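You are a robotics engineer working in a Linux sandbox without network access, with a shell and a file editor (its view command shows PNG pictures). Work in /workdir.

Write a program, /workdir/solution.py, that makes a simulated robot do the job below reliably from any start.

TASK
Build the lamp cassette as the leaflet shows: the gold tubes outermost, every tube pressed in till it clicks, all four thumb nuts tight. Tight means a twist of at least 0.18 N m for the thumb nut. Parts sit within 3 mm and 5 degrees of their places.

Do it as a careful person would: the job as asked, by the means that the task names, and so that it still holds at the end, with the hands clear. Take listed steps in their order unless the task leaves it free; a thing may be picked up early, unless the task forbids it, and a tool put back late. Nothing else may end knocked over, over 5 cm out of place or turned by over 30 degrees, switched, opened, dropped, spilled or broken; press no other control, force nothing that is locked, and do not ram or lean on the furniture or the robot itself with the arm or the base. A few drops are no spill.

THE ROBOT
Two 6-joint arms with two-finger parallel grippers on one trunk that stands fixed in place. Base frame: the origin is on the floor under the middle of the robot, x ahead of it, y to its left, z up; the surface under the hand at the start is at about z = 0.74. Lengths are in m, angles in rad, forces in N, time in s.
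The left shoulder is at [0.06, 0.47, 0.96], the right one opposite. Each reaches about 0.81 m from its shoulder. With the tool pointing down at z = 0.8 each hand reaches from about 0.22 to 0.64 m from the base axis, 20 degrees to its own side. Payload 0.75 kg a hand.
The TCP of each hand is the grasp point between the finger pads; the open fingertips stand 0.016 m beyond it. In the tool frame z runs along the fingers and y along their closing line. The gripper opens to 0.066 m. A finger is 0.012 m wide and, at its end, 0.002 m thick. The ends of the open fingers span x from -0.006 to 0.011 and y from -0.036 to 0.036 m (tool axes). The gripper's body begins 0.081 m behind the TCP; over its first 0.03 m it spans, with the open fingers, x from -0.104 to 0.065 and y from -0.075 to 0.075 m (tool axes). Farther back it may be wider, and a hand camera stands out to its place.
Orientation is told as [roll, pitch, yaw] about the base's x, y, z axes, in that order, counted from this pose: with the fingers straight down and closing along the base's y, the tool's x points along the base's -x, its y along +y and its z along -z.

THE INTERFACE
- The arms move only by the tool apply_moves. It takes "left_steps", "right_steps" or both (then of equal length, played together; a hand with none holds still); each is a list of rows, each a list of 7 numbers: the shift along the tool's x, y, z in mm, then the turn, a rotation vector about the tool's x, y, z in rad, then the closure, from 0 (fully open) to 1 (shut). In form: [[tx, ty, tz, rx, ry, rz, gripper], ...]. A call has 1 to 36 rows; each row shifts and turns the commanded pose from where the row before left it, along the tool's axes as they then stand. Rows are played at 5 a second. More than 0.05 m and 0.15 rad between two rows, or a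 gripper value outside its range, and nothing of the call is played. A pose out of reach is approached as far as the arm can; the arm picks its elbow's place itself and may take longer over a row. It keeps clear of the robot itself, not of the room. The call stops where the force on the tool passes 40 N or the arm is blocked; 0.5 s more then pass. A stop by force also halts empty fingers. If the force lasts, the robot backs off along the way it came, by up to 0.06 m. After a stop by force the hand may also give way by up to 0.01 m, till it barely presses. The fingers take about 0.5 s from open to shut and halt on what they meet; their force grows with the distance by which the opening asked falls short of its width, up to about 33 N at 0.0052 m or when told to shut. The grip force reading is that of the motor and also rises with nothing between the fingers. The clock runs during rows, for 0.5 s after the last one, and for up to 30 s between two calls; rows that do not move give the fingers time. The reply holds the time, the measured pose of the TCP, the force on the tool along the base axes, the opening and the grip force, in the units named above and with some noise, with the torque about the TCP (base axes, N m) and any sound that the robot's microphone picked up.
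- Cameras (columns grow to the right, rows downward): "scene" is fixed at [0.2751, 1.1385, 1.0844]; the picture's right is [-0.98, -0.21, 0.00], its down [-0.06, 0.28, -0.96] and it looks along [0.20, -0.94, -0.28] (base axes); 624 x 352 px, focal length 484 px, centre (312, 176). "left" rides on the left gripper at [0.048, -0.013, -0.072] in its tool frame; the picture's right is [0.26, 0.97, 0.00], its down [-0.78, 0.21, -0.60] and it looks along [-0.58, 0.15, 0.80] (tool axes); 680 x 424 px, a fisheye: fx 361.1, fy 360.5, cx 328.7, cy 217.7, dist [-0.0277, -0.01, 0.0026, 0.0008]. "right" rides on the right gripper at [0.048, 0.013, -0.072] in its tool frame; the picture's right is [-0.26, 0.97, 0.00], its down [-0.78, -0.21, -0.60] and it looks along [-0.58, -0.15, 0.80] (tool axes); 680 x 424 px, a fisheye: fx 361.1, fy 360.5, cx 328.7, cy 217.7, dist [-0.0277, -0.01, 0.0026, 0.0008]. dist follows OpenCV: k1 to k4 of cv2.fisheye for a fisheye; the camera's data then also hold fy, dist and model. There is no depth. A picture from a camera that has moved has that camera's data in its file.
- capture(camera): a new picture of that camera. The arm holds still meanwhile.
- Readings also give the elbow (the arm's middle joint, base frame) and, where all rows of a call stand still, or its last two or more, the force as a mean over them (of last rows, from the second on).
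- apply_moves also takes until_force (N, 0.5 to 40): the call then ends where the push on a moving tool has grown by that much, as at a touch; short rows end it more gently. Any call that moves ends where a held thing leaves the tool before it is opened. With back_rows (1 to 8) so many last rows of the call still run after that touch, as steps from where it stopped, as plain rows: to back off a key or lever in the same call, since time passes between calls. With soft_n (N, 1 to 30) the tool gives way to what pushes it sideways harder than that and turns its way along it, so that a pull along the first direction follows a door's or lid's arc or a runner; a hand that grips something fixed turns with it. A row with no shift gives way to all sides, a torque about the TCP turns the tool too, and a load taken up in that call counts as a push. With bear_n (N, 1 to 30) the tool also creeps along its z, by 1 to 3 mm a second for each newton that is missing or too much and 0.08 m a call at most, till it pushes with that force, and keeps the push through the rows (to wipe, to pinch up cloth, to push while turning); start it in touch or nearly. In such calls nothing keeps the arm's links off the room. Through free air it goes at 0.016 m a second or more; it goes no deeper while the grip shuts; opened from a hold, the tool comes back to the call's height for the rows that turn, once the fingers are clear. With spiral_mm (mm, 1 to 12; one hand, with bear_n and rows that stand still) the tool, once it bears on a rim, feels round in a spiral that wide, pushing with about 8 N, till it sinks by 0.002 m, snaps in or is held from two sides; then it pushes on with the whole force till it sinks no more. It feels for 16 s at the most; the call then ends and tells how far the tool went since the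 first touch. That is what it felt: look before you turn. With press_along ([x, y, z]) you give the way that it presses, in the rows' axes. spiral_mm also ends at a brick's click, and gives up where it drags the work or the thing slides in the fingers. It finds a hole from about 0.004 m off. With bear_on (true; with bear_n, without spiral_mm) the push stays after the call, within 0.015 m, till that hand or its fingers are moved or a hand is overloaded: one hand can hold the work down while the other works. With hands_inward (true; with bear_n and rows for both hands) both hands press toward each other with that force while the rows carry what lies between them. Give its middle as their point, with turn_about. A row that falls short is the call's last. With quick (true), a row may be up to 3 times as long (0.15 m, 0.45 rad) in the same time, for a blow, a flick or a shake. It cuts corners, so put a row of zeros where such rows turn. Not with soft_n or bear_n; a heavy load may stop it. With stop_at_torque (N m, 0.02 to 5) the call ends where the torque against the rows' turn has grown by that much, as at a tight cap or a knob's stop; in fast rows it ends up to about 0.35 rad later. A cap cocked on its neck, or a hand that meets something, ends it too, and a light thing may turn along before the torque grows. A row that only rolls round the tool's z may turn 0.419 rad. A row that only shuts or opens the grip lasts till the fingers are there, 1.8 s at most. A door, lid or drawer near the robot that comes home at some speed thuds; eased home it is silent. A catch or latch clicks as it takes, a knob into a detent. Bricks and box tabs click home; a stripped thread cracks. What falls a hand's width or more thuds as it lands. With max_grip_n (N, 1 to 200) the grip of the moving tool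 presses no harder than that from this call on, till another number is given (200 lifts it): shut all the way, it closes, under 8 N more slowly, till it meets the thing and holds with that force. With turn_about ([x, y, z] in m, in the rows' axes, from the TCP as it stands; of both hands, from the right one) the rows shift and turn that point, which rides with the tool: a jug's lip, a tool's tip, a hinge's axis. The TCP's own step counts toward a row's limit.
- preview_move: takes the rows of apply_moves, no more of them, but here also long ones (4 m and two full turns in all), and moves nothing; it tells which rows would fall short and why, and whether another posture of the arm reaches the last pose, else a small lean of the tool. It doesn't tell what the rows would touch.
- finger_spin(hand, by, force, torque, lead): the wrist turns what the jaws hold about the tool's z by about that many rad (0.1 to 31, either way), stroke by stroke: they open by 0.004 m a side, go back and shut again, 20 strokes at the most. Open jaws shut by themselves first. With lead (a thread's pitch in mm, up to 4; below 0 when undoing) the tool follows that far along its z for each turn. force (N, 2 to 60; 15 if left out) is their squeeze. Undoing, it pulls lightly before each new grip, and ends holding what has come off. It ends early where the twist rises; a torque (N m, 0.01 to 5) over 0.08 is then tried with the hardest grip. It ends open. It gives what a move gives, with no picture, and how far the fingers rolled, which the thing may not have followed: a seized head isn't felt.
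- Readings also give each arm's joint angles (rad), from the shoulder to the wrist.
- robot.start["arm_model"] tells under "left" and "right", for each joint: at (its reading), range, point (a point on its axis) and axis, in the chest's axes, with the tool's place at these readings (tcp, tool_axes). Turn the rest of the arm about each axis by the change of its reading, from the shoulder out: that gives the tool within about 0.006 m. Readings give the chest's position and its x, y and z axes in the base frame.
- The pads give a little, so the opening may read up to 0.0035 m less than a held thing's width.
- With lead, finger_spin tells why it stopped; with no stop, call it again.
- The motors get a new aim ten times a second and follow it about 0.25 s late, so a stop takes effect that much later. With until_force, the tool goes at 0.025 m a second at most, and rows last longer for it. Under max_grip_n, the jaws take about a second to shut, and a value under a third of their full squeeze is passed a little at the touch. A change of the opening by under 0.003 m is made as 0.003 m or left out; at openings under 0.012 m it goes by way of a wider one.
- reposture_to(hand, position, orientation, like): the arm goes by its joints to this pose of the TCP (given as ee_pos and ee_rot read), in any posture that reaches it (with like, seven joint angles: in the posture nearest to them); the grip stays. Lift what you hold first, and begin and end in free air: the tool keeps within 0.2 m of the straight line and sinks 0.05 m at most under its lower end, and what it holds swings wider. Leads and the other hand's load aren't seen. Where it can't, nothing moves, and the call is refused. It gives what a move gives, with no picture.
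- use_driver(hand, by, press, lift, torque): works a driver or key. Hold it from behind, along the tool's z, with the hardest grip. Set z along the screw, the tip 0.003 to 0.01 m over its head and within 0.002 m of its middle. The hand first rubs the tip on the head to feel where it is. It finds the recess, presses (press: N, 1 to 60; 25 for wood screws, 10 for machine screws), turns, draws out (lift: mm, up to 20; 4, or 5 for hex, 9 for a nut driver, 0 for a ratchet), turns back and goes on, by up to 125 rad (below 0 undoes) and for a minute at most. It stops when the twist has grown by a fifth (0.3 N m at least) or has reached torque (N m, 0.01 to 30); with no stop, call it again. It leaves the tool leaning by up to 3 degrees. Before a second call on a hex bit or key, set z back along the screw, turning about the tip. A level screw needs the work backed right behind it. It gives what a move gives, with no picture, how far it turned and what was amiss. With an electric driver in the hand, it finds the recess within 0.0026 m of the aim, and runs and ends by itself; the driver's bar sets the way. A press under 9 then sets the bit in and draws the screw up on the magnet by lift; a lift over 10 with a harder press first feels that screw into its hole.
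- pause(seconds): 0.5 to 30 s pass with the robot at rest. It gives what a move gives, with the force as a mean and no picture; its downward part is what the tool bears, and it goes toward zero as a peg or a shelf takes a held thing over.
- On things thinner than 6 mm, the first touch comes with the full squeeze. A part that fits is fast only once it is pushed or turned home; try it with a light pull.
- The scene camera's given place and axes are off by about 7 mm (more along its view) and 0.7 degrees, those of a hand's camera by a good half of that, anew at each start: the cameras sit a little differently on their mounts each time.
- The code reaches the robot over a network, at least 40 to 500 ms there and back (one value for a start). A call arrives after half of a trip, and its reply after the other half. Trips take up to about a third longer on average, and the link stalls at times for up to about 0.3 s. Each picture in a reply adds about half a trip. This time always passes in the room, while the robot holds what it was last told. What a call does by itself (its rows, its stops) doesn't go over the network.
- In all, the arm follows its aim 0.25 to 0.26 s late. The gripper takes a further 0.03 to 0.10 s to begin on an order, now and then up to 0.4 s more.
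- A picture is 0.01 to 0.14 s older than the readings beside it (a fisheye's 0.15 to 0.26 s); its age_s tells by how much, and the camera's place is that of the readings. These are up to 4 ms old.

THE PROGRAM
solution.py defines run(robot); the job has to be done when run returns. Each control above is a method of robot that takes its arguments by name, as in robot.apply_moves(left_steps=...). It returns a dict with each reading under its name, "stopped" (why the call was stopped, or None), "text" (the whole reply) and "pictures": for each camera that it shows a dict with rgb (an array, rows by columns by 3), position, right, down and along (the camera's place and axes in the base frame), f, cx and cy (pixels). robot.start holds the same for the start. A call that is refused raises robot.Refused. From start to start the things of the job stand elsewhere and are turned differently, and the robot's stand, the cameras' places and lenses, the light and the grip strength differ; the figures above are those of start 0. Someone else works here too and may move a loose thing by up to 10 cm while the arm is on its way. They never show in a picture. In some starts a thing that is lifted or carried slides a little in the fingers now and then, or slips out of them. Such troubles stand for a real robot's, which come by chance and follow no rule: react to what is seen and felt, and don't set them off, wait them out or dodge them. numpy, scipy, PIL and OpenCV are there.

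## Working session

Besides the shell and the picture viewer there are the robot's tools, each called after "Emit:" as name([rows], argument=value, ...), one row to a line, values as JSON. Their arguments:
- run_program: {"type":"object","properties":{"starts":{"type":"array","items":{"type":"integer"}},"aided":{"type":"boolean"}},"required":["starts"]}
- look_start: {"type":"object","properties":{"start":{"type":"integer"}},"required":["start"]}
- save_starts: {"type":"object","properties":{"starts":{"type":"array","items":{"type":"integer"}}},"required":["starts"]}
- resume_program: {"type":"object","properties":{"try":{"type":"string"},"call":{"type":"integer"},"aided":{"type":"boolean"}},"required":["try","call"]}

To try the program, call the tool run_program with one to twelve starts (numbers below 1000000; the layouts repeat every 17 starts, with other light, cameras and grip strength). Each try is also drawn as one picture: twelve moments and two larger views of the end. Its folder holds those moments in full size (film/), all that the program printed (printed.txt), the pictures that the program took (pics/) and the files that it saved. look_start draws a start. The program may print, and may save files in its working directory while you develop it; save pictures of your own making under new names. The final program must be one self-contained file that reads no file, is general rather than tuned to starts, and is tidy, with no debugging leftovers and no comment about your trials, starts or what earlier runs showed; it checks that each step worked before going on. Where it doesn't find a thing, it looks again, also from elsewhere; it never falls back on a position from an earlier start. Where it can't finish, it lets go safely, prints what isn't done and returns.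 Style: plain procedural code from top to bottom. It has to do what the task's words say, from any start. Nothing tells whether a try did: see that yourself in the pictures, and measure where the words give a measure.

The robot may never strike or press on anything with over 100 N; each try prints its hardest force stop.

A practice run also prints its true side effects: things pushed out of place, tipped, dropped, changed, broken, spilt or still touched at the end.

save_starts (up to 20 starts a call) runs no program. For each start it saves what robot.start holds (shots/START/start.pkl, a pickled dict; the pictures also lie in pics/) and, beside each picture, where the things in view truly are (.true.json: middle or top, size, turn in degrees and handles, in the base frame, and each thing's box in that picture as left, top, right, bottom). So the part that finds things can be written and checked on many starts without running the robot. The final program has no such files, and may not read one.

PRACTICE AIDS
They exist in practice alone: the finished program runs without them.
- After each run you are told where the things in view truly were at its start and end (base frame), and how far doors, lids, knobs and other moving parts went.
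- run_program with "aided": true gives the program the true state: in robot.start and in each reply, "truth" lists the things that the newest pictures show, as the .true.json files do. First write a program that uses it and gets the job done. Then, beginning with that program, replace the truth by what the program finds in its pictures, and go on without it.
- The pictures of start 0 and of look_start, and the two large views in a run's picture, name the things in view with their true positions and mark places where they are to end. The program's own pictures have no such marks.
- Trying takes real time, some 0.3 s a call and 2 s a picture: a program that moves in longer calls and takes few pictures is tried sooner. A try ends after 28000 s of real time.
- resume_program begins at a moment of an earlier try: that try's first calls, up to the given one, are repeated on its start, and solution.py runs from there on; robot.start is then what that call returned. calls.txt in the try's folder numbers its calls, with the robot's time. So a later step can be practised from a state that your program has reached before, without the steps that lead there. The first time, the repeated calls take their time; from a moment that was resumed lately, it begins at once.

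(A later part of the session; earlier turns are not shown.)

```bash
cd /workdir && cat src/f_motion.py src/g_survey.py src/h_plan.py
```

```text
# ---------------------------------------------------------------- moving the arms

SESSION = {}
OPENING = 0.066
STIFFNESS = np.array([250.0, 240.0, 260.0, 80.0, 80.0, 80.0])
CRUISE = TABLE + 0.125


def reach_of(arm, q):
    return np.hypot(*wrist_of(arm, linkage(arm, q)[0])[:2])


def lags(arm, q):
    """By how much each joint's reading exceeds its aim while it is falling, and while it is rising."""
    return arm["lags"] + np.array([[2.8, 6 + 75 * reach_of(arm, q), 9, 3, 2.5, 2], [-2, 2, -7, -2, -4, -2]]) * 1e-3


def note(reply):
    SESSION["reply"] = reply
    SESSION["heard"] += reply["text"]
    for hand, arm in ARMS.items():
        arm.update(width=reply[hand + "_grip_width"], q=joints_for(arm, read_pose(reply, hand)))
    return reply


def rows_between(arm, start, end, pace):
    """Rows that take the commanded pose straight through joint space, at a share of the greatest speed."""
    count = max(1, int(np.abs(end - start).max() / 0.3))
    while True:
        poses = [linkage(arm, q)[0] for q in np.linspace(start, end, count + 1)]
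        steps = [inverse(a) @ b for a, b in zip(poses, poses[1:])]
        rows = np.array([np.r_[step[:3, 3] / MM, turn_of(step), arm["grip"]] for step in steps])
        excess = max(np.linalg.norm(rows[:, :3], axis=1).max() / 48 / pace, np.linalg.norm(rows[:, 3:6], axis=1).max() / 0.145)
        if excess <= 1:
            return rows.tolist()
        count = max(count + 1, int(count * excess))


def play(arm, aims, rest=0, pace=1.0, **options):
    """Commands the joint aims one after the other, then some rows that stand still. False if it was cut short."""
    rows = []
    for aim in aims:
        rows += rows_between(arm, arm["aim"], aim, pace)
        arm["aim"] = np.array(aim)
    rows += [[0.0] * 6 + [arm["grip"]]] * rest
    for start in range(0, len(rows), 36):
        reply = note(SESSION["robot"].apply_moves(**{arm["name"] + "_steps": rows[start:start + 36]}, **options))
        if reply["stopped"] or "out of reach" in reply["text"]:
            arm["aim"] = arm["q"]
            return False
    return True


def aims_along(arm, goals):
    """Aims that lead the joints through the goals: each stretch first takes up the play that friction leaves."""
    aims, start, lag = [], arm["q"], arm["q"] - arm["aim"]
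    for goal in goals:
        falling, rising = lags(arm, goal)
        way = np.sign(goal - start) * (np.abs(goal - start) > 0.0012)
        wanted = np.where(way > 0, rising, np.where(way < 0, falling, np.clip(lag, rising + 0.001, falling - 0.001)))
        if np.abs(wanted - lag).max() > 0.012 and np.abs(goal - start).max() > 0.008:
            aims.append(start - (0.8 * wanted + 0.2 * lag))
        start, lag = goal, wanted
        aims.append(goal - lag)
    return aims


def follow(arm, goals, pace=1.0, **options):
    """Takes the joints to these readings in turn."""
    return play(arm, aims_along(arm, goals), 1, pace, **options)


def readings_for(arm, tool):
    """The joint readings at which the tool truly stands in this pose, or as near as a slightly bent arm gets."""
    q = joints_for(arm, frame(-FILTER["x"][arm["stand"]]) @ tool)
    q -= joint_errors(arm, q) @ FILTER["x"]
    return q + max(arm["kink"] + 0.3 - q[2], 0) * np.array([0, -0.5, 1, 0, -0.5, 0])


def tool_at(place, yaw=0.0, lean=0.0):
    """The tool pointing down, turned by yaw, its fingers leaning away from its camera by lean."""
    return frame(place, rot_z(yaw) @ rot_y(-lean) @ DOWN)


def raised(pose, height):
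    return frame([0, 0, height]) @ pose


def line_to(arm, tool):
    """Joint readings along the straight way to a pose, in stretches that shorten towards the end."""
    start = pose_of(arm)
    shift, spin = tool[:3, 3] - start[:3, 3], turn_of(inverse(start) @ tool)
    length = np.linalg.norm(shift) + 0.1 * np.linalg.norm(spin)
    rests = np.r_[np.arange(12 * MM, length - 8 * MM, 25 * MM)[::-1], 0] / max(length, MM)
    return [readings_for(arm, frame(tool[:3, 3] - rest * shift, tool[:3, :3] @ turn(-rest * spin))) for rest in rests]


def glide(arm, tool, pace=0.4, **options):
    return follow(arm, line_to(arm, tool), pace, **options)


def run_up(arm, goal, height):
    """The joints' way down to the goal from straight above it. Each joint turns, and always the same way round."""
    tool, points, axes = linkage(arm, goal)
    speeds = np.cross(axes, tool[:3, 3] - points).T
    way = np.array([5, 0, 18, 0, 0, 10]) * 1e-3
    way[[1, 3, 4]] = np.linalg.solve(speeds[:, [1, 3, 4]], [0, 0, -height] - speeds @ way)
    return way


def swing(arm, aim):
    """Takes the joints' aims to these angles, more finely than rows can."""
    pose, like = linkage(arm, aim)[0], np.zeros(7)
    like[JOINTS] = aim * arm["signs"]
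    angles = Rotation.from_matrix(pose[:3, :3] @ DOWN).as_euler("xyz")
    try:
        reply = note(SESSION["robot"].reposture_to(hand=arm["name"], position=pose[:3, 3].tolist(),
                                                   orientation=angles.tolist(), like=like.tolist()))
    except SESSION["robot"].Refused:
        return play(arm, [aim], 1, 0.3)
    arm["aim"] = arm["q"] if reply["stopped"] else aim
    return not reply["stopped"]


def arrive(arm, tool, before=(), height=0.02):
    """Comes down to a pose by the joints, always with the same run-up, so that friction leaves each the same lag."""
    goal = readings_for(arm, tool)
    lag = arm["arrival"] + np.array([-2.6, 22 * reach_of(arm, goal) - 7, -5, 3, 6, -2.5]) * 1e-3
    if not (follow(arm, list(before) + [goal - run_up(arm, goal, height)]) and swing(arm, goal - lag)):
        return False
    if pose_of(arm)[2, 3] < tool[2, 3] + 3 * MM:
        arm["arrival"] = np.clip(arm["arrival"] + 0.6 * np.clip(arm["q"] - goal, -0.008, 0.008), -0.012, 0.012)
    return True


def miss(arm, tool):
    """How far the tool is from a pose: sideways, with some weight for height and turn."""
    here = pose_of(arm)
    return np.linalg.norm(np.r_[(here - tool)[:3, 3] * [1, 1, 0.4], 0.04 * turn_of(inverse(tool) @ here)])


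def settle(arm, tool, within=0.7 * MM):
    for _ in range(4):
        if miss(arm, tool) < within:
            break
        if not arrive(arm, tool):
            return False
    return miss(arm, tool) < within + 1.5 * MM


def way_across(arm, start, end):
    """Joint readings between two postures: the hand turns about the vertical, and draws in towards the robot for it."""
    (origin, near, _), (goal, far, _) = linkage(arm, start), linkage(arm, end)
    spin = (end - start) @ [1, 0, 0, 0, 0, -1]
    rest = turn_of((rot_z(spin) @ origin[:3, :3]).T @ goal[:3, :3])
    length = np.linalg.norm(far[3] - near[3]) + 0.2 * abs(spin)
    bow = np.clip(min(near[3, 0], far[3, 0]) - 0.32, 0, 0.2 * length)
    goals = []
    for share in np.linspace(0, 1, 2 + int(length / 0.08))[1:-1]:
        axes = rot_z(share * spin) @ origin[:3, :3] @ turn(share * rest)
        wrist = near[3] + share * (far[3] - near[3]) - [bow * np.sin(np.pi * share), 0, 0]
        goals.append(joints_for(arm, frame(wrist + arm["hand"] * axes[:, 2], axes)))
    return goals + [end]


def way_to(arm, tool):
    """Joint readings that lead up to a safe height and across to above a pose."""
    here = pose_of(arm)
    goals = line_to(arm, raised(here, CRUISE - here[2, 3]))[1:] if here[2, 3] < CRUISE - 0.02 else []
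    return goals + way_across(arm, ([arm["q"]] + goals)[-1], readings_for(arm, raised(tool, max(CRUISE - tool[2, 3], 0))))


def travel(arm, tool):
    return arrive(arm, tool, way_to(arm, raised(tool, 0.02)))


def sink(arm, depth, give=2.5 * MM):
    """Goes on straight down from an arrival in small steps, till the tool stays behind by as much as give."""
    command, top, done = linkage(arm, arm["aim"])[0], pose_of(arm)[2, 3], 0
    while done < depth + give:
        done += 1.5 * MM if done < 4 * MM else 2.5 * MM
        if not swing(arm, joints_for(arm, raised(command, -done))) or pose_of(arm)[2, 3] - (top - done) > give:
            break


def bearing_aim(arm, force):
    """The change of the aims that makes the tool push with this force."""
    tool, points, axes = linkage(arm, arm["q"])
    return np.cross(axes, tool[:3, 3] - points) @ force / STIFFNESS


def closure(width):
    return float(np.clip(1 - width / OPENING, 0, 1))


def set_opening(arm, width, **options):
    arm["grip"] = closure(width)
    return play(arm, [], 1, **options)


def roll(arm, angle, **options):
    """Turns the last joint alone. False if it was cut short."""
    count = int(abs(angle) / 0.41) + 1
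    rows = [[0, 0, 0, 0, 0, angle / count, arm["grip"]]] * count
    reply = note(SESSION["robot"].apply_moves(**{arm["name"] + "_steps": rows}, **options))
    arm["aim"] = arm["q"] if reply["stopped"] else arm["aim"] + [0, 0, 0, 0, 0, angle]
    return not reply["stopped"]


def look(arm):
    note(SESSION["robot"].pause(seconds=0.5))
    return make_view(arm, SESSION["robot"].capture(camera=arm["name"])["pictures"][arm["name"]])


# ---------------------------------------------------------------- looking round

BEARINGS = np.array([25, 5, -15, -33, -50, -66]) * DEG
ROUNDS = ((0.24, 0.34), (0.36, 0.30), (0.45, 0.2), (0.2, 0.24))


def side_of(arm):
    return np.sign(arm["shoulder"][1])


def other_arm(arm):
    return ARMS[HANDS[arm["name"] == "left"]]


def outlook(arm, bearing, radius, height):
    """A pose for looking at the bench; the bearing from the shoulder counts outwards."""
    yaw = bearing * side_of(arm)
    place = arm["shoulder"][:2] + radius * np.array([np.cos(yaw), np.sin(yaw)])
    return tool_at([*place, TABLE + height], yaw, -10 * DEG)


def park(arm):
    tool = outlook(arm, 0, 0.24, 0.28)
    for _ in range(3):
        if np.linalg.norm((pose_of(arm) - tool)[:3, 3]) > 0.05:
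            follow(arm, way_to(arm, tool))


def look_out(arm, tool):
    """Takes a picture from this pose and finds in it whatever lies on the table."""
    park(other_arm(arm))
    if arm["load"] is None:
        arm["grip"] = 0.0
    follow(arm, way_to(arm, tool))
    view = look(arm)
    for thing in named("housing", "cradle", "guard", "cover", "nut", "ruby", "gold"):
        if thing["parent"] is None and is_known(thing) and share_shown(view, thing, pose_of(thing)) > 0.5:
            may_have_slid(thing, 1)
            locate(view, thing)
    absent = set()
    for thing in named("housing", "cradle", "guard", "cover", "nut", "ruby", "gold"):
        if thing["base"] is None and thing["name"] not in absent and not locate(view, thing):
            absent.add(thing["name"])
    return view


def survey():
    """Finds the parts, and maps where the table is bare."""
    views = []
    for radius, height in ROUNDS:
        views += [look_out(ARMS[hand], outlook(ARMS[hand], bearing, radius, height)) for hand in HANDS for bearing in BEARINGS]
        if all(is_known(thing) for thing in THINGS):
            break
    SESSION["bare"] = False
    for view in views:
        view["arm"]["q"] = view["q"]
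        SESSION["bare"] |= bare_table(view)
    note(SESSION["reply"])


def look_towards(place):
    """Looks at a place on the bench with the free hand that is nearer to it."""
    arm = min(ARMS.values(), key=lambda arm: np.linalg.norm(place - arm["shoulder"]) + (arm["load"] is not None))
    way = (place - arm["shoulder"])[:2]
    radius = np.clip(np.linalg.norm(way) - 0.15, 0.22, 0.45)
    return look_out(arm, outlook(arm, np.arctan2(way[1], way[0]) * side_of(arm), radius, 0.28))


def search(thing):
    """Looks for a lost thing, first where it was last seen and then all over the bench."""
    if not is_known(thing) and "last seen" in thing:
        look_towards(thing["last seen"][:3, 3])
    for radius, height in ROUNDS:
        for arm in ARMS.values():
            for bearing in BEARINGS:
                if not is_known(thing):
                    look_out(arm, outlook(arm, bearing, radius, height))
    if not is_known(thing):
        raise RuntimeError("the %s is nowhere to be seen" % thing["name"])


def spot(view, thing):
    """Fits a thing, and first what it lies on, to a picture; what isn't there is forgotten."""
    root = root_of(thing)
    may_have_slid(root, 1)
    if not locate(view, root):
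        forget(root)
    elif root is not thing and not refit(view, [thing]):
        forget(thing)
    return is_known(thing)


# ---------------------------------------------------------------- choosing grips and where the housing should stand

# For each part: the middle of its grip (mm), and for each way to take it the hand's yaw, the width (mm) and a penalty.
GRIPS = dict(ruby=((0, 0, 0), [(0, 11.4, 0)]), gold=((0, 0, 0), [(0, 11.4, 0)]), nut=((0, 0, 12.5), [(0, 25, 0)]),
             guard=((0, 0, 14), [(0, 11, 0), (90, 38.6, 0.5)]),
             cover=((8, 0, 12.5), [(180, 52, 0), (0, 52, 1.5), (90, 16, 10), (-90, 16, 10)]))
TUBES = ("ruby", "gold")
HOPELESS = 60
HAND_BODY = np.array([(x, y, -73) for x in np.linspace(-110, 70, 13) for y in np.linspace(-80, 80, 11)]) * MM
CAMERA_BODY = np.array([(x, y, z) for x in np.linspace(-26, 26, 5) for y in np.linspace(-26, 26, 5) for z in (-25, 4)]) * MM


def opening_for(thing, width):
    return width + (9.5 if thing["name"] in TUBES else 14) * MM


def grip_at(middle, yaw, lean=0.0):
    """The tool's pose with the middle of the pads' ends on this point."""
    return tool_at(middle, yaw, lean) @ frame(-PADS)


def strain(arm, tool):
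    """How awkward a pose is: near full stretch, the robot's trunk, the end of a joint's range or a straight wrist."""
    q = readings_for(arm, tool)
    read = linkage(arm, q)[0]
    span = max(np.linalg.norm(wrist_of(arm, pose)) for pose in (tool, read))
    body = 0.226 + 0.1 * read[0, 2] + 0.016 * abs(read[0, 1]) - 0.8 * max(read[2, 3] - 0.77, 0)
    to_trunk = read[0, 3] - max(body, 0.182 + 0.04 * abs(read[0, 1]))
    to_stop = np.minimum(q - arm["limits"][:, 0], arm["limits"][:, 1] - q).min()
    excess = [(span - 0.55) / 0.0175, (span - 0.585) / 0.002, (0.016 - to_trunk) / 0.003, (0.35 - to_stop) / 0.04,
              (0.7 - q[4]) / 0.12]
    return (np.maximum(excess, 0) ** 2).sum() + (q[5] / 2.6) ** 4


def crowding(arm, tool, opening, spared):
    """A penalty for how near the hand comes to the table and to other things than the one it is after."""
    fingers = [finger["shape"]["point"][::3] + [0, finger["side"] * opening / 2, 0] for finger in arm["fingers"]]
    points = carry(tool, np.vstack(fingers + [HAND_BODY, carry(arm["mount"], CAMERA_BODY)]))
    gap = points[:, 2].min() - TABLE
    for thing in THINGS:
        if thing is not spared and is_known(thing):
            local, model = carry(inverse(pose_of(thing)), points), thing["shape"]
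            local = local[((local > model["low"] - 4 * MM) & (local < model["high"] + 4 * MM)).all(1)]
            if len(local):
                gap = min(gap, *[(local @ body["normals"].T - body["levels"]).max(1).min() for body in model["solids"]])
    return (max(3 * MM - gap, 0) / (0.6 * MM)) ** 2


def best_turn(arm, thing, pose, grip, width):
    """Of the turns that leave a thing the same, the one that suits this grip best: cost and turn."""
    rolls = np.arange(-30, 31, 10) * DEG if thing["name"] in TUBES else [0]
    turns = [frame(axes=rot_z(yaw) @ turn([angle, 0, 0])) for yaw in np.arange(0, 6.28, thing["period"] or 15 * DEG) for angle in rolls]
    tools = [pose @ turned @ grip for turned in turns]
    costs = np.array([strain(arm, tool) + (tool[2, 1] / 0.12) ** 2 for tool in tools])
    best = (np.inf, turns[costs.argmin()])
    for k in np.argsort(costs):
        if costs[k] < min(best[0], HOPELESS):
            cost = costs[k] + crowding(arm, tools[k], opening_for(thing, width), thing)
            best = min(best, (cost if cost < HOPELESS else np.inf, turns[k]), key=first)
    return best


def grips_on(arm, thing, failures):
    """The ways in which an arm can pick a thing up: cost, the tool's pose in the thing's frame, and width.
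    After failures the costs are partly drawn by lot, so that another grip gets its turn."""
    middle, ways = GRIPS[thing["name"]]
    grips = []
    for yaw, width, penalty in ways:
        for lean in range(-30, 41, 5):
            grip = grip_at(np.multiply(middle, MM), yaw * DEG, lean * DEG)
            cost, turned = best_turn(arm, thing, pose_of(thing), grip, width * MM)
            cost += penalty + (lean / 15) ** 2 + (lean / 20) ** 4 + RANDOM.uniform(0, 4 * failures)
            grips.append((cost, turned @ grip, width * MM))
    return sorted([grip for grip in grips if np.isfinite(grip[0])], key=first)


def best_grip(arm, thing, grips, goal):
    """The grip that is best both for picking a thing up and for putting it into the goal's pose."""
    best = (np.inf, None, None)
    for cost, grip, width in grips:
        if cost < best[0]:
            best = min(best, (cost + best_turn(arm, thing, goal, grip, width)[0], grip, width), key=first)
    return best


def housing_axis(towards):
    """That way along the housing's own axes which is nearest to a direction of the base."""
    axes = np.vstack([np.eye(3)[:2], -np.eye(3)[:2]])
    return axes[(axes @ pose_of(the("housing"))[:3, :3].T @ towards).argmax()]


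def in_the_way(shift):
    """The things on the table that the housing would meet on a shift along one of its axes."""
    housing = the("housing")
    way, size = unit(shift), housing["shape"]["high"]
    across = np.cross(way, [0, 0, 1])
    found = []
    for thing in THINGS:
        if thing is not housing and thing["parent"] is None and is_known(thing):
            points = carry(seen_from(housing, thing), thing["shape"]["point"])
            ahead = points @ way - np.abs(way) @ size
            beside = np.abs(points @ across) - np.abs(across) @ size
            if ((ahead > 0) & (ahead < np.linalg.norm(shift) + 10 * MM) & (beside < (12 if thing["name"] == "nut" else 4) * MM)).any():
                found.append(thing)
    return found


def near_edge():
    """The x of the table's edge in front of the robot."""
    bare = SESSION["bare"][:, np.abs(bench_grid(MAP_CELL)[0, :, 1]) < 0.5]
    return BENCH[0, 0] + MAP_CELL * np.argmax(bare.mean(1) > 0.3)


def with_best_shift(arm, plan_for, spared=None):
    """The best plan for an arm, if need be with the housing pushed towards its side: that plan and the shift."""
    housing, way = the("housing"), housing_axis([0, side_of(arm), 0])
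    best, base = plan_for() + (None,), housing["base"]
    for distance in np.arange(0.03, 0.3, 0.015):
        penalty = 8 + distance / 0.03
        if penalty > best[0] or any(thing is not spared for thing in in_the_way(distance * way)):
            break
        housing["base"] = base @ frame(distance * way)
        if pose_of(housing)[0, 3] > near_edge() + 0.07:
            cost, *plan = plan_for()
            best = min(best, (cost + penalty, *plan, distance * way), key=first)
        housing["base"] = base
    return best


def free_place(arm, thing):
    """A pose for a thing on the bare table within easy reach, clear of other things and of the housing's ways."""
    grid, free = bench_grid(MAP_CELL)[..., :2], SESSION["bare"].astype(np.uint8)
    for other in THINGS:
        if other is not thing and other["parent"] is None and is_known(other):
            points = carry(pose_of(other), other["shape"]["point"])[:, :2]
            if other["name"] == "housing":
                points = np.vstack([points, points - [0.3, 0]])
            cv2.fillConvexPoly(free, cv2.convexHull(np.int32((points - BENCH[0]) / MAP_CELL)[:, ::-1]), 0)
    room = cv2.distanceTransform(free, cv2.DIST_L2, 3) * MAP_CELL - np.linalg.norm(thing["shape"]["high"][:2])
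    reach = np.linalg.norm(grid - arm["shoulder"][:2], axis=2)
    awkward = np.maximum(reach - 0.5, 0) + np.maximum(0.25 - grid[..., 0], 0)
    merit = np.minimum(room, 0.035) - awkward - 0.02 * np.linalg.norm(grid - pose_of(thing)[:2, 3], axis=2)
    return lying(thing, grid.reshape(-1, 2)[merit.argmax()], heading(pose_of(thing)))
```

```bash
cd /workdir && cat src/i_handle.py
```

```text
# ---------------------------------------------------------------- taking and placing

# For each part: how far above its seat it can first catch on something, and how far above it comes to rest (mm).
CATCH = dict(ruby=(5, 0), gold=(5, 0), guard=(8.3, 0), cover=(STUD_HEIGHT, 0), nut=(STUD_HEIGHT - PLATE, 6.2))
# How much play a part has in its seat, along its own axes (mm).
PLAY = dict(ruby=(1, 0.2, 0.1), gold=(1, 0.2, 0.1), guard=(0.8, 1, 0.2), cover=(0.3, 0.3, 0.1), nut=(0.2, 0.2, 0.5))


def still_holds(arm):
    """Whether the fingers are still apart by the load's width; a load that is gone is forgotten."""
    if arm["load"] is not None and abs(arm["width"] - arm["held width"]) > 4 * MM:
        forget(arm["load"])
        arm["load"] = None
    return arm["load"] is not None


def check_hold(view):
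    """Fits the held thing to a picture, since it may have slid in the fingers."""
    arm = view["arm"]
    if still_holds(arm):
        loosen(arm["load"], (0.15, 0.05, 0.15), (0.1, 0.3, 0.1), pose_of(arm))
        refit_or_moved(view, arm["load"], (3, 0.2, 3), (1, 6, 1), pose_of(arm))
    return still_holds(arm)


def take(arm, thing, grip, width):
    """Picks a thing up. False if it wasn't where it was expected, or isn't in the hand afterwards."""
    park(other_arm(arm))
    arm["grip"], planned = closure(opening_for(thing, width)), pose_of(thing) @ grip
    travel(arm, raised(planned, 0.07))
    may_have_slid(root_of(thing), 5)
    for height in (0.028, 0):
        view = look(arm)
        fit_fingers(view)
        if not spot(view, thing):
            return False
        tool = pose_of(thing) @ grip
        if np.linalg.norm((tool - planned)[:3, 3]) > 0.02 or np.linalg.norm(turn_of(inverse(tool) @ planned)) > 8 * DEG:
            return False
        if not settle(arm, raised(tool, height), 1.5 * MM if height else 0.8 * MM):
            return False
    off = seen_from(arm, thing) @ grip
    set_opening(arm, 0)
    if abs(arm["width"] - width) > 4 * MM:
        set_opening(arm, opening_for(thing, width))
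        may_have_slid(thing, 8)
        return False
    put(thing, arm, frame(off[:3, 3] * [1, 0, 1], rot_y(turn_of(off)[1])) @ inverse(grip))
    loosen(thing, (0.8, 0.3, 0.8), (0.7, 1, 0.7), pose_of(arm))
    arm.update({"load": thing, "held width": arm["width"]})
    glide(arm, raised(pose_of(arm), 0.05))
    return check_hold(look(arm))


def tool_for(arm, pose):
    """The tool's pose that gives the held thing this pose."""
    return pose @ inverse(seen_from(arm, arm["load"]))


def let_go(arm):
    """Opens the fingers round a thing that rests, and lifts the hand off it."""
    set_opening(arm, opening_for(arm["load"], arm["held width"]))
    arm["load"] = None
    glide(arm, raised(pose_of(arm), 0.045))


def set_down(arm):
    """Puts what the hand holds onto a free place on the table."""
    thing = arm["load"]
    park(other_arm(arm))
    for _ in range(3):
        goal = free_place(arm, thing)
        goal = goal @ best_turn(arm, thing, goal, seen_from(thing, arm), arm["held width"])[1]
        arrived = travel(arm, raised(tool_for(arm, goal), 5 * MM))
        if not check_hold(look(arm)):
            return
        if arrived:
            break
    sink(arm, 12 * MM)
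    if still_holds(arm):
        let_go(arm)
        put(thing, None, goal, (4, 4, 0.2), (0.05, 0.05, 3 if thing["period"] else 0))
        spot(look(arm), thing)


def track_housing(view):
    """Fits the housing to a close picture, which may show too little of it to tell whether it is there."""
    may_have_slid(the("housing"), 1)
    refit(view, family(the("housing")))


def inspect_seat(arm, holder, close=True):
    """Fits the held thing and the place where it is to go to a new picture."""
    view = look(arm)
    if not check_hold(view):
        return False
    if close:
        track_housing(view)
    elif not spot(view, the("housing")):
        return False
    if holder["parent"] is not None:
        refit(view, family(holder), 0.35)
    return True


def clicked():
    heard = SESSION["heard"]
    return max(heard.rfind("snap"), heard.rfind("click")) > heard.rfind("pop")


def press_home(arm):
    """Pushes the held tube down ever harder, till it has clicked."""
    aim = arm["aim"]
    for force in (8, 12, 16, 20, 24, 28):
        if clicked() or not play(arm, [aim + bearing_aim(arm, -force * UP)], 2, 0.3):
            break
    play(arm, [aim], 1, 0.3)
    return clicked()


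def insert(arm, holder, seat, spacing):
    """Brings the held thing down onto its seat; where it catches, it tries again a little to the side."""
    thing = arm["load"]
    catch, rest = np.array(CATCH[thing["name"]]) * MM

    def is_low():
        return (seen_from(holder, thing) - seat)[2, 3] < rest + 3.5 * MM

    for _ in range(2):
        tool = tool_for(arm, raised(pose_of(holder) @ seat, catch + 7 * MM))
        if not (clicked() or settle(arm, tool, 1.5 * MM) and inspect_seat(arm, holder)):
            return False
    for attempt, angle in enumerate(RANDOM.uniform(0, 6.3) + 2.4 * np.arange(7)):
        if clicked():
            break
        aside = frame(spacing * np.sqrt(attempt) * np.array([np.cos(angle), np.sin(angle), 0]))
        arrive(arm, tool_for(arm, raised(pose_of(holder) @ seat @ aside, catch + 0.7 * MM)))
        sink(arm, catch - rest + 3 * MM)
        if not still_holds(arm):
            return False
        if is_low() and not clicked():
            return inspect_seat(arm, holder) and is_low()
    return clicked()


def sits(view, thing):
    """Whether a picture shows a part in the seat where it was let go."""
    track_housing(view)
    memory, points = remember(), thing["shape"]["point"]
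    if not refit_or_moved(view, thing, (3, 3, 3), (2, 2, 2 if thing["period"] else 0)):
        forget(thing)
        return False
    if np.abs(carry(inverse(thing["base"]) @ seen_from(thing["parent"], thing), points) - points).max() > 3.5 * MM:
        return False
    recall(memory)
    refit(view, [thing])
    return True


def place(arm, holder, seat, spacing):
    """Puts the held thing into its seat, lets go and checks that it sits there."""
    thing = arm["load"]
    catch, rest = np.array(CATCH[thing["name"]]) * MM
    seat = seat @ best_turn(arm, thing, pose_of(holder) @ seat, seen_from(thing, arm), arm["held width"])[1]
    park(other_arm(arm))
    loosen(the("housing"), (2, 2, 0.1), (0.02, 0.02, 0.5))
    if holder["parent"] is not None:
        put(holder, holder["parent"], holder["base"], (0.6, 0.6, 0.3), (0, 0, 0.3))
    aside = np.eye(4)
    if thing["name"] == "cover":
        aside[0, 3] = -12 * MM if seen_from(thing, arm)[0, 0] > 0 else 36 * MM
    for height in (45 * MM, 28 * MM):
        tool = tool_for(arm, raised(pose_of(holder) @ seat @ aside, catch + height))
        (travel if miss(arm, tool) > 0.02 else arrive)(arm, tool)
        if not inspect_seat(arm, holder, close=False):
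            return False
    SESSION["heard"] = ""
    if not (insert(arm, holder, seat, spacing) and (thing["name"] not in TUBES or press_home(arm))):
        return False
    let_go(arm)
    put(thing, holder, raised(seat, rest), PLAY[thing["name"]], (0, 0, 0.2 if thing["period"] else 0))
    thing["home"] = sits(look(arm), thing)
    return thing["home"]


# ---------------------------------------------------------------- moving the housing

SWEEP = 0.085
DRAG = 15.0


def sweep(arm, start, shift, lean, flip):
    """Tool poses that take the fingertips along a level line by the waist and the wrist.
    The elbow stands still, since its friction would add to the force reading and use up the limit."""
    size, ahead = arm["hand"] + FINGERTIP * MM, unit(shift)
    middle = ahead * np.sin(lean) - UP * np.cos(lean)
    wrist = start + shift / 2 - size * middle - arm["shoulder"]
    tools = []
    for tips in np.linspace(start, start + shift, 8):
        pointing = middle
        for _ in range(4):
            excess = np.linalg.norm(tips - size * pointing - arm["shoulder"]) - np.linalg.norm(wrist)
            pointing = unit(pointing + unit(wrist) * excess / size)
        closing = flip * unit(np.cross(ahead, pointing))
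        tools.append(frame(tips, np.c_[np.cross(closing, pointing), closing, pointing]) @ frame(-TIPS))
    return tools


def shove(arm, shift, from_inside=False):
    """Slides the housing along one of its axes with the tips of the open fingers: behind it, or inside its leading wall.
    The joints' aims allow for the drag, so that the soft arm pushes level and doesn't pin the housing down."""
    housing, way = the("housing"), unit(shift)
    goal = carry(pose_of(housing), shift)
    if from_inside:
        wall, top = (97, COVER_SEAT) if way[0] else (109, GUARD_SEAT)
        touch = (way * (wall - 6) + (top - 14) * UP) * MM
    else:
        touch = -way * (np.abs(way) @ housing["shape"]["high"] + 6 * MM) + 28 * MM * UP

    def distance():
        return carry(inverse(pose_of(housing)), goal) @ way

    def stroke(style):
        pose = pose_of(housing)
        return sweep(arm, carry(pose, touch), pose[:3, :3] @ way * np.clip(distance() + 4 * MM, MM, SWEEP), *style)

    def effort(style):
        tools = stroke(style)
        return strain(arm, tools[0]) + strain(arm, tools[-1]) + crowding(arm, tools[0], OPENING, housing)

    park(other_arm(arm))
    for _ in range(6):
        if distance() < 10 * MM:
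            break
        style = min([(lean * DEG, flip) for lean in (25, 22, 19) for flip in (1, -1)], key=effort)
        arm["grip"] = closure(0.063)
        travel(arm, raised(stroke(style)[0], 0.05))
        if not spot(look(arm), housing):
            break
        pose, tools = pose_of(housing), stroke(style)
        ahead = pose[:3, :3] @ way
        back = frame(-10 * MM * ahead)
        if distance() < 10 * MM or miss(arm, raised(tools[0], 0.05)) > 0.02:
            continue
        if arrive(arm, back @ tools[0]) and glide(arm, tools[0], 0.15):
            goals = [arm["q"] + readings_for(arm, tool) - readings_for(arm, tools[0]) for tool in tools[1:]]
            lead = bearing_aim(arm, DRAG * ahead + 2 * UP) * [1, 1, 0, 1, 1, 1]
            play(arm, [aim + lead for aim in aims_along(arm, goals)], 1, 0.12)
            moved = (carry(seen_from(housing, arm), TIPS) - touch) @ way
            put(housing, None, pose @ frame(way * max(moved - 2 * MM, 0)), (5, 5, 0.2), (0.05, 0.05, 2))
            glide(arm, back @ pose_of(arm))
    look_towards(goal)


# ---------------------------------------------------------------- tightening

STROKE = 2.7
TIGHT = 0.18


def stance(arm, nut):
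    """The tool upright round a nut, with its last joint at the start of a stroke."""
    above = carry(pose_of(nut), [0, 0, 22 * MM])
    return tool_at(above, readings_for(arm, tool_at(above))[5] + STROKE)


def twist_reading(arm):
    return -np.dot(SESSION["reply"][arm["name"] + "_torque"], pose_of(arm)[:3, 2])


def twists_on(arm, count):
    """Turns on in small steps, and gives the mean reading of the twist."""
    readings = []
    for _ in range(count):
        roll(arm, 0.05)
        readings.append(twist_reading(arm))
    return np.mean(readings)


def is_down(nut):
    return seen_from(nut["parent"], nut)[2, 3] < (PLATE + 4) * MM


def tighten(arm, nut):
    """Screws a nut down stroke by stroke, then twists it slowly till the measured twist is well over the mark."""
    park(other_arm(arm))
    arm["grip"], snug, best = closure(0.038), False, 0
    travel(arm, raised(stance(arm, nut), 0.03))
    loosen(the("housing"), (2, 2, 0.1), (0.02, 0.02, 0.5))
    view = look(arm)
    fit_fingers(view)
    if not spot(view, nut):
        return False
    for _ in range(16):
        arrive(arm, stance(arm, nut))
        loosen(nut, (0.2, 0.2, 1), (0, 0, 0))
        if not spot(look(arm), nut):
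            return False
        if not settle(arm, stance(arm, nut), 1.5 * MM):
            continue
        snug = snug and is_down(nut)
        friction = twists_on(arm, 5) if snug else 0
        set_opening(arm, 0)
        if snug:
            for _ in range(6):
                best = max(best, twists_on(arm, 3) - friction)
                if best > TIGHT + 0.1:
                    break
        if best < TIGHT + 0.04:
            snug = not roll(arm, STROKE - arm["aim"][5], stop_at_torque=0.12)
        set_opening(arm, 0.038)
        if best > TIGHT + 0.04:
            break
        roll(arm, -STROKE - arm["aim"][5])
    glide(arm, raised(pose_of(arm), 0.03))
    return best > TIGHT + 0.04
```

```bash
cd /workdir && cat src/y_parts.py src/z_job.py dev/wrap.py dev/trace.py
```

```text
# ---------------------------------------------------------------- the job

def slot(number, height):
    return frame(np.array([0, (number - 2.5) * PITCH, height]) * MM)


def set_up(robot):
    SESSION.update(robot=robot, reply=robot.start, heard="")
    FILTER.update(x=np.zeros(0), P=np.zeros((0, 0)))
    THINGS.clear()
    for hand in HANDS:
        set_up_arm(robot.start, hand)
        fit_fingers(make_view(ARMS[hand], robot.start["pictures"][hand]), 7)
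    housing, cradle = new_thing("housing", housing_shape(), 24), new_thing("cradle", cradle_shape(), 16)
    new_thing("guard", guard_shape(), 4)
    for yaw in (0, np.pi):
        new_thing("cover", cover_shape(), 3, 2 * np.pi)
        seat = frame(axes=rot_z(yaw)) @ frame(np.array([STUD_X - HOLE_X, 0, COVER_SEAT]) * MM)
        put(new_thing("studs", studs_shape()), housing, seat)
    for _ in range(4):
        new_thing("nut", nut_shape(), 13, 0)
    for number in range(6):
        put(new_thing("tube", tube_shape("tube"), 8), cradle, slot(number, TUBE_IN_CRADLE), (1, 0.3, 0.2), (0, 0.1, 0.2))


def bring_housing_near():
    """Draws the housing to where the hands reach all of it; nuts that lie in its way are put aside first."""
    housing, arm = the("housing"), ARMS["left"]
    for attempt in range(10):
        search(housing)
        surplus = pose_of(housing)[0, 3] - max(near_edge() + 0.105, 0.36)
        if -0.02 < surplus < 0.015:
            return
        shift = housing_axis([-surplus, 0, 0]) * abs(surplus)
        nuts = [thing for thing in in_the_way(shift) if thing["name"] == "nut"]
        if nuts:
            grips = grips_on(arm, nuts[0], attempt // 4)
            if grips and take(arm, nuts[0], *grips[0][1:]):
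                set_down(arm)
            search(nuts[0])
            continue
        while in_the_way(shift) and np.linalg.norm(shift) > 0.015:
            shift *= 0.9
        if in_the_way(shift):
            return
        shove(arm, shift, from_inside=True)


def sort_tubes():
    """Tells the ruby tubes from the gold ones."""
    cradle, tubes = the("cradle"), named("tube")
    for attempt in range(4):
        search(cradle)
        view = look_towards(pose_of(cradle)[:3, 3] + RANDOM.normal(0, 0.03 * attempt, 3))
        colours = [colour_of(view, tube) for tube in tubes]
        if colours.count("ruby") == 4 and colours.count("gold") == 2:
            break
    missing = ["ruby"] * (4 - colours.count("ruby")) + ["gold"] * (2 - colours.count("gold"))
    if len(missing) != sum(colour not in TUBES for colour in colours):
        raise RuntimeError("the tubes' colours can't be told apart")
    for tube, colour in zip(tubes, colours):
        if colour not in TUBES:
            colour = missing.pop()
            forget(tube)
        tube.update(name=colour, shape=tube_shape(colour))


def plan_part(parts, holder, seat, failures):
    """The best choice of one of these parts and of an arm: cost, grip, width, shift of the housing, arm and part.
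    As a last resort a part is only picked up, to be put down where it can be taken better."""
    plans = []
    for thing in parts:
        for arm in ARMS.values():
            grips = grips_on(arm, thing, failures)
            if grips:
                plan = with_best_shift(arm, lambda: best_grip(arm, thing, grips, pose_of(holder) @ seat), thing)
                plans += [plan + (arm, thing), (grips[0][0] + HOPELESS, *grips[0][1:], None, arm, thing)]
    return min(plans, key=first, default=(np.inf,))


def deliver(arm, holder, seat):
    """Takes the held part to its seat; the other hand first pushes the housing within reach if need be."""
    def cost():
        return best_turn(arm, arm["load"], pose_of(holder) @ seat, seen_from(arm["load"], arm), arm["held width"])[:1]

    for spacing in np.linspace(0.75, 1.6, 7) * MM:
        search(the("housing"))
        if not still_holds(arm):
            return False
        effort, shift = with_best_shift(arm, cost)
        if np.isinf(effort):
            break
        if shift is not None:
            shove(other_arm(arm), shift)
        elif place(arm, holder, seat, spacing):
            return True
    if still_holds(arm):
        set_down(arm)
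    return False


def install(name, holder, seat):
    """Fits one part of this kind into a seat; a part that has been touched is the one that it goes on with."""
    parts = [thing for thing in named(name) if not thing["home"]]
    for failures in range(8):
        for thing in [the("housing")] + parts:
            search(root_of(thing))
        cost, *plan = plan_part(parts, holder, seat, failures)
        if np.isinf(cost):
            raise RuntimeError("a %s part is out of reach" % name)
        grip, width, _, arm, thing = plan
        parts = [thing]
        if take(arm, thing, grip, width) and deliver(arm, holder, seat):
            return
    raise RuntimeError("a %s part won't go into its seat" % name)


def plan_twist(nut):
    """The arm that is best placed to tighten a nut: cost, shift of the housing and arm."""
    def cost(arm):
        return min(strain(arm, tool_at(pose_of(nut)[:3, 3] + 22 * MM * UP, yaw)) for yaw in (-np.pi / 2, np.pi / 2)),
    return min((with_best_shift(arm, lambda: cost(arm)) + (arm,) for arm in ARMS.values()), key=first)


def tighten_nut(nut):
    for _ in range(5):
        search(the("housing"))
        cost, shift, arm = plan_twist(nut)
        if shift is not None:
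            shove(other_arm(arm), shift)
        elif cost < HOPELESS and tighten(arm, nut):
            return
    raise RuntimeError("a thumb nut isn't tight")


def build():
    housing = the("housing")
    survey()
    bring_housing_near()
    sort_tubes()
    for number in (1, 2, 3, 4):
        install("ruby", housing, slot(number, TUBE_IN_CLIPS))
    for number in (0, 5):
        install("gold", housing, slot(number, TUBE_IN_CLIPS))
    install("guard", housing, frame([0, 0, GUARD_SEAT * MM]))
    ends = sorted(named("studs"), key=lambda studs: -pose_of(studs)[:2, 3].sum())
    for studs in ends:
        install("cover", studs, np.eye(4))
    for studs in ends:
        for y in (-STUD_Y, STUD_Y):
            install("nut", studs, frame(np.array([HOLE_X, y, PLATE]) * MM))
    for nut in sorted(named("nut"), key=lambda nut: np.linalg.norm(pose_of(nut)[:3, 3] - ARMS["left"]["shoulder"])):
        tighten_nut(nut)


def run(robot):
    set_up(robot)
    try:
        build()
        print("The lamp cassette is built.")
    except RuntimeError as trouble:
        print("The lamp cassette isn't finished:", trouble)
    for arm in ARMS.values():
        if still_holds(arm):
            set_down(arm)
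        park(arm)
import pickle as _pk,traceback as _tb,time as _tm,os as _os
np.set_printoptions(precision=2,suppress=True,linewidth=200)
LOG=[];FITS=[]
def _extra(r): return [l for l in r['text'].split('\n') if l and not l.startswith(('time','stops so far','left_','right_','chest','left joints allow','right joints allow'))]
class _Proxy:
    def __init__(s,robot): s.r=robot;s.start=robot.start;s.Refused=robot.Refused;LOG.append(('start',robot.start,None))
    def __getattr__(s,n):
        def f(**k):
            try: r=getattr(s.r,n)(**k)
            except s.Refused as e:
                LOG.append(('refused',{'refused':str(e)},(n,k)));print('   [%d %s] REFUSED'%(len(LOG)-1,n),str(e)[:300]);raise
            LOG.append(('',r,(n,k)))
            if n not in('capture','preview_move') and (_extra(r) or r['stopped']): print('   [%d t=%.0f %s]'%(len(LOG)-1,r['time'],n),(' | '.join(_extra(r)) or r['stopped'])[:260])
            return r
        return f
def say(*a): print('[%d t=%.0f]'%(len(LOG)-1,SESSION['reply']['time']),*a)
def six(p): return np.r_[p[:3,3]/MM,turn_of(p)/DEG]
def cal(a):
    x=FILTER['x'];return 'off %s sag %s stand %s seat %s %s lens %s'%(x[a['offset']]/DEG,x[a['sag']]/DEG,x[a['stand']]/MM,x[a['seat'][:3]]/MM,x[a['seat'][3:]]/DEG,x[a['lens']]*[1,1,1,1,100])
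def tag(t): return t['name']+(str([id(o) for o in THINGS].index(id(t))) if 'slot' in t else '')
def true_of(th):
    key={'tube':'tube','studs':'housing'}.get(th['name'],th['name']);p=pose_of(th)[:3,3]
    for e in LOG[::-1]:
        T=[t for t in e[1].get('truth') or [] if key in t['name']]
        if 'pictures' in e[1] and e[1]['pictures']:
            if not T: return None
            t=min(T,key=lambda t:np.linalg.norm(np.array(t['centre'])-p));return t['centre'],t['yaw'],t['tilt']
def snapshot():
    return dict(x=FILTER['x'].copy(),T=[(t['name'],pose_of(t) if is_known(t) else None) for t in THINGS],width={h:a['width'] for h,a in ARMS.items()})
SNAP={}
_fit=fit
def fit(view,things,*a,**k):
    b=inverse(pose_of(view['arm']))@pose_of(things[0]);q=_fit(view,things,*a,**k);c=inverse(pose_of(view['arm']))@pose_of(things[0])
    FITS.append('%s %s %s'%(tag(things[0]),q and '%.2f'%q,np.round((c-b)[:3,3]/MM,1)));return q
def flush():
    if FITS:
        i=max(k for k,e in enumerate(LOG) if e[1].get('pictures'));print('   <%d>'%i,' | '.join(FITS));FITS.clear();SNAP[i]=snapshot()
_note=note
def note(reply):
    flush();return _note(reply)
def checkpoint(name):
    _pk.dump((ARMS,THINGS,FILTER,{k:v for k,v in SESSION.items() if k not in('robot','reply')}),open('ck_%s.pkl'%name,'wb'));say('checkpoint',name)
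def restore(robot,run,name):
    a,t,f,w=_pk.load(open('/workdir/runs/%s/ck_%s.pkl'%(run,name),'rb'))
    ARMS.update(a);THINGS[:]=t;FILTER.update(f);SESSION.update(w);SESSION.update(robot=robot,reply=robot.start,heard='')
if _os.path.exists('/workdir/dev/trace.py'): exec(open('/workdir/dev/trace.py').read())
_run=run
def run(robot):
    t0=_tm.time()
    try: _run(_Proxy(robot))
    except Exception: print(_tb.format_exc())
    flush();_pk.dump(LOG,open('log.pkl','wb'));_pk.dump((SNAP,ARMS,THINGS),open('snap.pkl','wb'))
    print('calls %d pictures %d real %.0f cpu %.0f'%(len(LOG),sum(bool(e[1].get('pictures')) for e in LOG),_tm.time()-t0,_tm.process_time()))
import json as _json
STEP=[0];RESUME=None
if _os.path.exists('/workdir/dev/resume.json'): RESUME=_json.load(open('/workdir/dev/resume.json'))
def _top(f):
    def g(*a,**k):
        STEP[0]+=1
        if RESUME and STEP[0]<RESUME[1]: return
        flush();checkpoint(str(STEP[0]));say('=====',f.__name__,[x if isinstance(x,str) else tag(x) for x in a if not isinstance(x,np.ndarray)]);return f(*a,**k)
    return g
survey,bring_housing_near,sort_tubes,install,tighten_nut=map(_top,(survey,bring_housing_near,sort_tubes,install,tighten_nut))
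_set_up=set_up
def set_up(robot):
    if RESUME: restore(robot,RESUME[0],str(RESUME[1]))
    else: _set_up(robot)
def _after(name,msg):
    f=globals()[name]
    def g(*a,**k):
        r=f(*a,**k);flush()
        try: m=msg(r,*a,**k)
        except Exception as e: m='trace error %r'%e
        if m: say(name,m)
        return r
    globals()[name]=g
CUR={}
def _err(arm):
    th=arm['load']
    if th is None or 'seat' not in CUR: return ''
    e=inverse(CUR['seat'])@seen_from(CUR['holder'],th)
    if th['period']: e=e@frame(axes=rot_z(-round(heading(e)/th['period'])*th['period']))
    else: e=e@frame(axes=rot_z(-heading(e)))
    return 'err %s'%six(e)
_place=place
def place(arm,holder,seat,sp):
    CUR.update(holder=holder,seat=seat);th=arm['load'];r=_place(arm,holder,seat,sp);flush()
    say('place',tag(th),r,is_known(th) and is_known(holder) and (six(inverse(seat)@seen_from(holder,th))[:5],true_of(th)));CUR.clear();return r
_after('plan_part',lambda r,*a:'cost %.1f'%r[0]+(' %s %s lean %.0f width %.0f shift %s'%(r[4]['name'],tag(r[5]),-np.degrees(np.arcsin(r[1][2,0])),r[2]/MM,r[3]) if len(r)>1 and r[1] is not None else ''))
_after('plan_twist',lambda r,*a:'cost %.1f %s %s'%(r[0],r[1],r[2]['name']))
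_after('take',lambda r,arm,th,g,w:'%s %s width %.1f in hand %s'%(tag(th),r,arm['width']/MM,six(seen_from(arm,th)@g) if r else ''))
_after('inspect_seat',lambda r,arm,h,**k:'%s %s'%(r,_err(arm) if r else ''))
_after('shove',lambda r,arm,sh,**k:'%s -> %s true %s'%(sh,is_known(the('housing')) and (pose_of(the('housing'))[:2,3]/MM,heading(pose_of(the('housing')))/DEG),is_known(the('housing')) and true_of(the('housing'))))
_after('sort_tubes',lambda r:str([t['name'] for t in named('ruby','gold')]))
_after('twists_on',lambda r,arm,n:'%.3f q %.2f'%(r,arm['q'][5]))
_after('tighten',lambda r,arm,n:'%s %s'%(r,is_known(n) and (seen_from(n['parent'],n)[:3,3]/MM,true_of(n))))
_after('forget',lambda r,th:tag(th))
_after('settle',lambda r,arm,tool,*a:'%s miss %.2f'%(r,miss(arm,tool)/MM) if miss(arm,tool)>1.6*MM or not r else '')
_sink=sink;_swing=swing;ZS=[]
def swing(arm,aim):
    r=_swing(arm,aim);ZS.append(pose_of(arm)[:3,3]/MM);return r
def sink(arm,depth,*a,**k):
    e0=_err(arm);ZS.clear();p=pose_of(arm)[:3,3]/MM;_sink(arm,depth,*a,**k)
    say('sink from',e0,'dz',np.round([z[2]-p[2] for z in ZS],1),'dxy',np.round([np.linalg.norm((z-p)[:2]) for z in ZS[:3]],1),'to',_err(arm))
_play=play
def play(arm,aims,rest=0,pace=1.0,**o):
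    r=_play(arm,aims,rest,pace,**o)
    if pace==0.12: say('stroke',arm['name'],r,SESSION['reply'][arm['name']+'_ft_force'],'tips z %.1f lean %.0f'%((carry(pose_of(arm),TIPS)[2]-TABLE)/MM,np.degrees(np.arccos(-pose_of(arm)[2,2]))))
    return r
```

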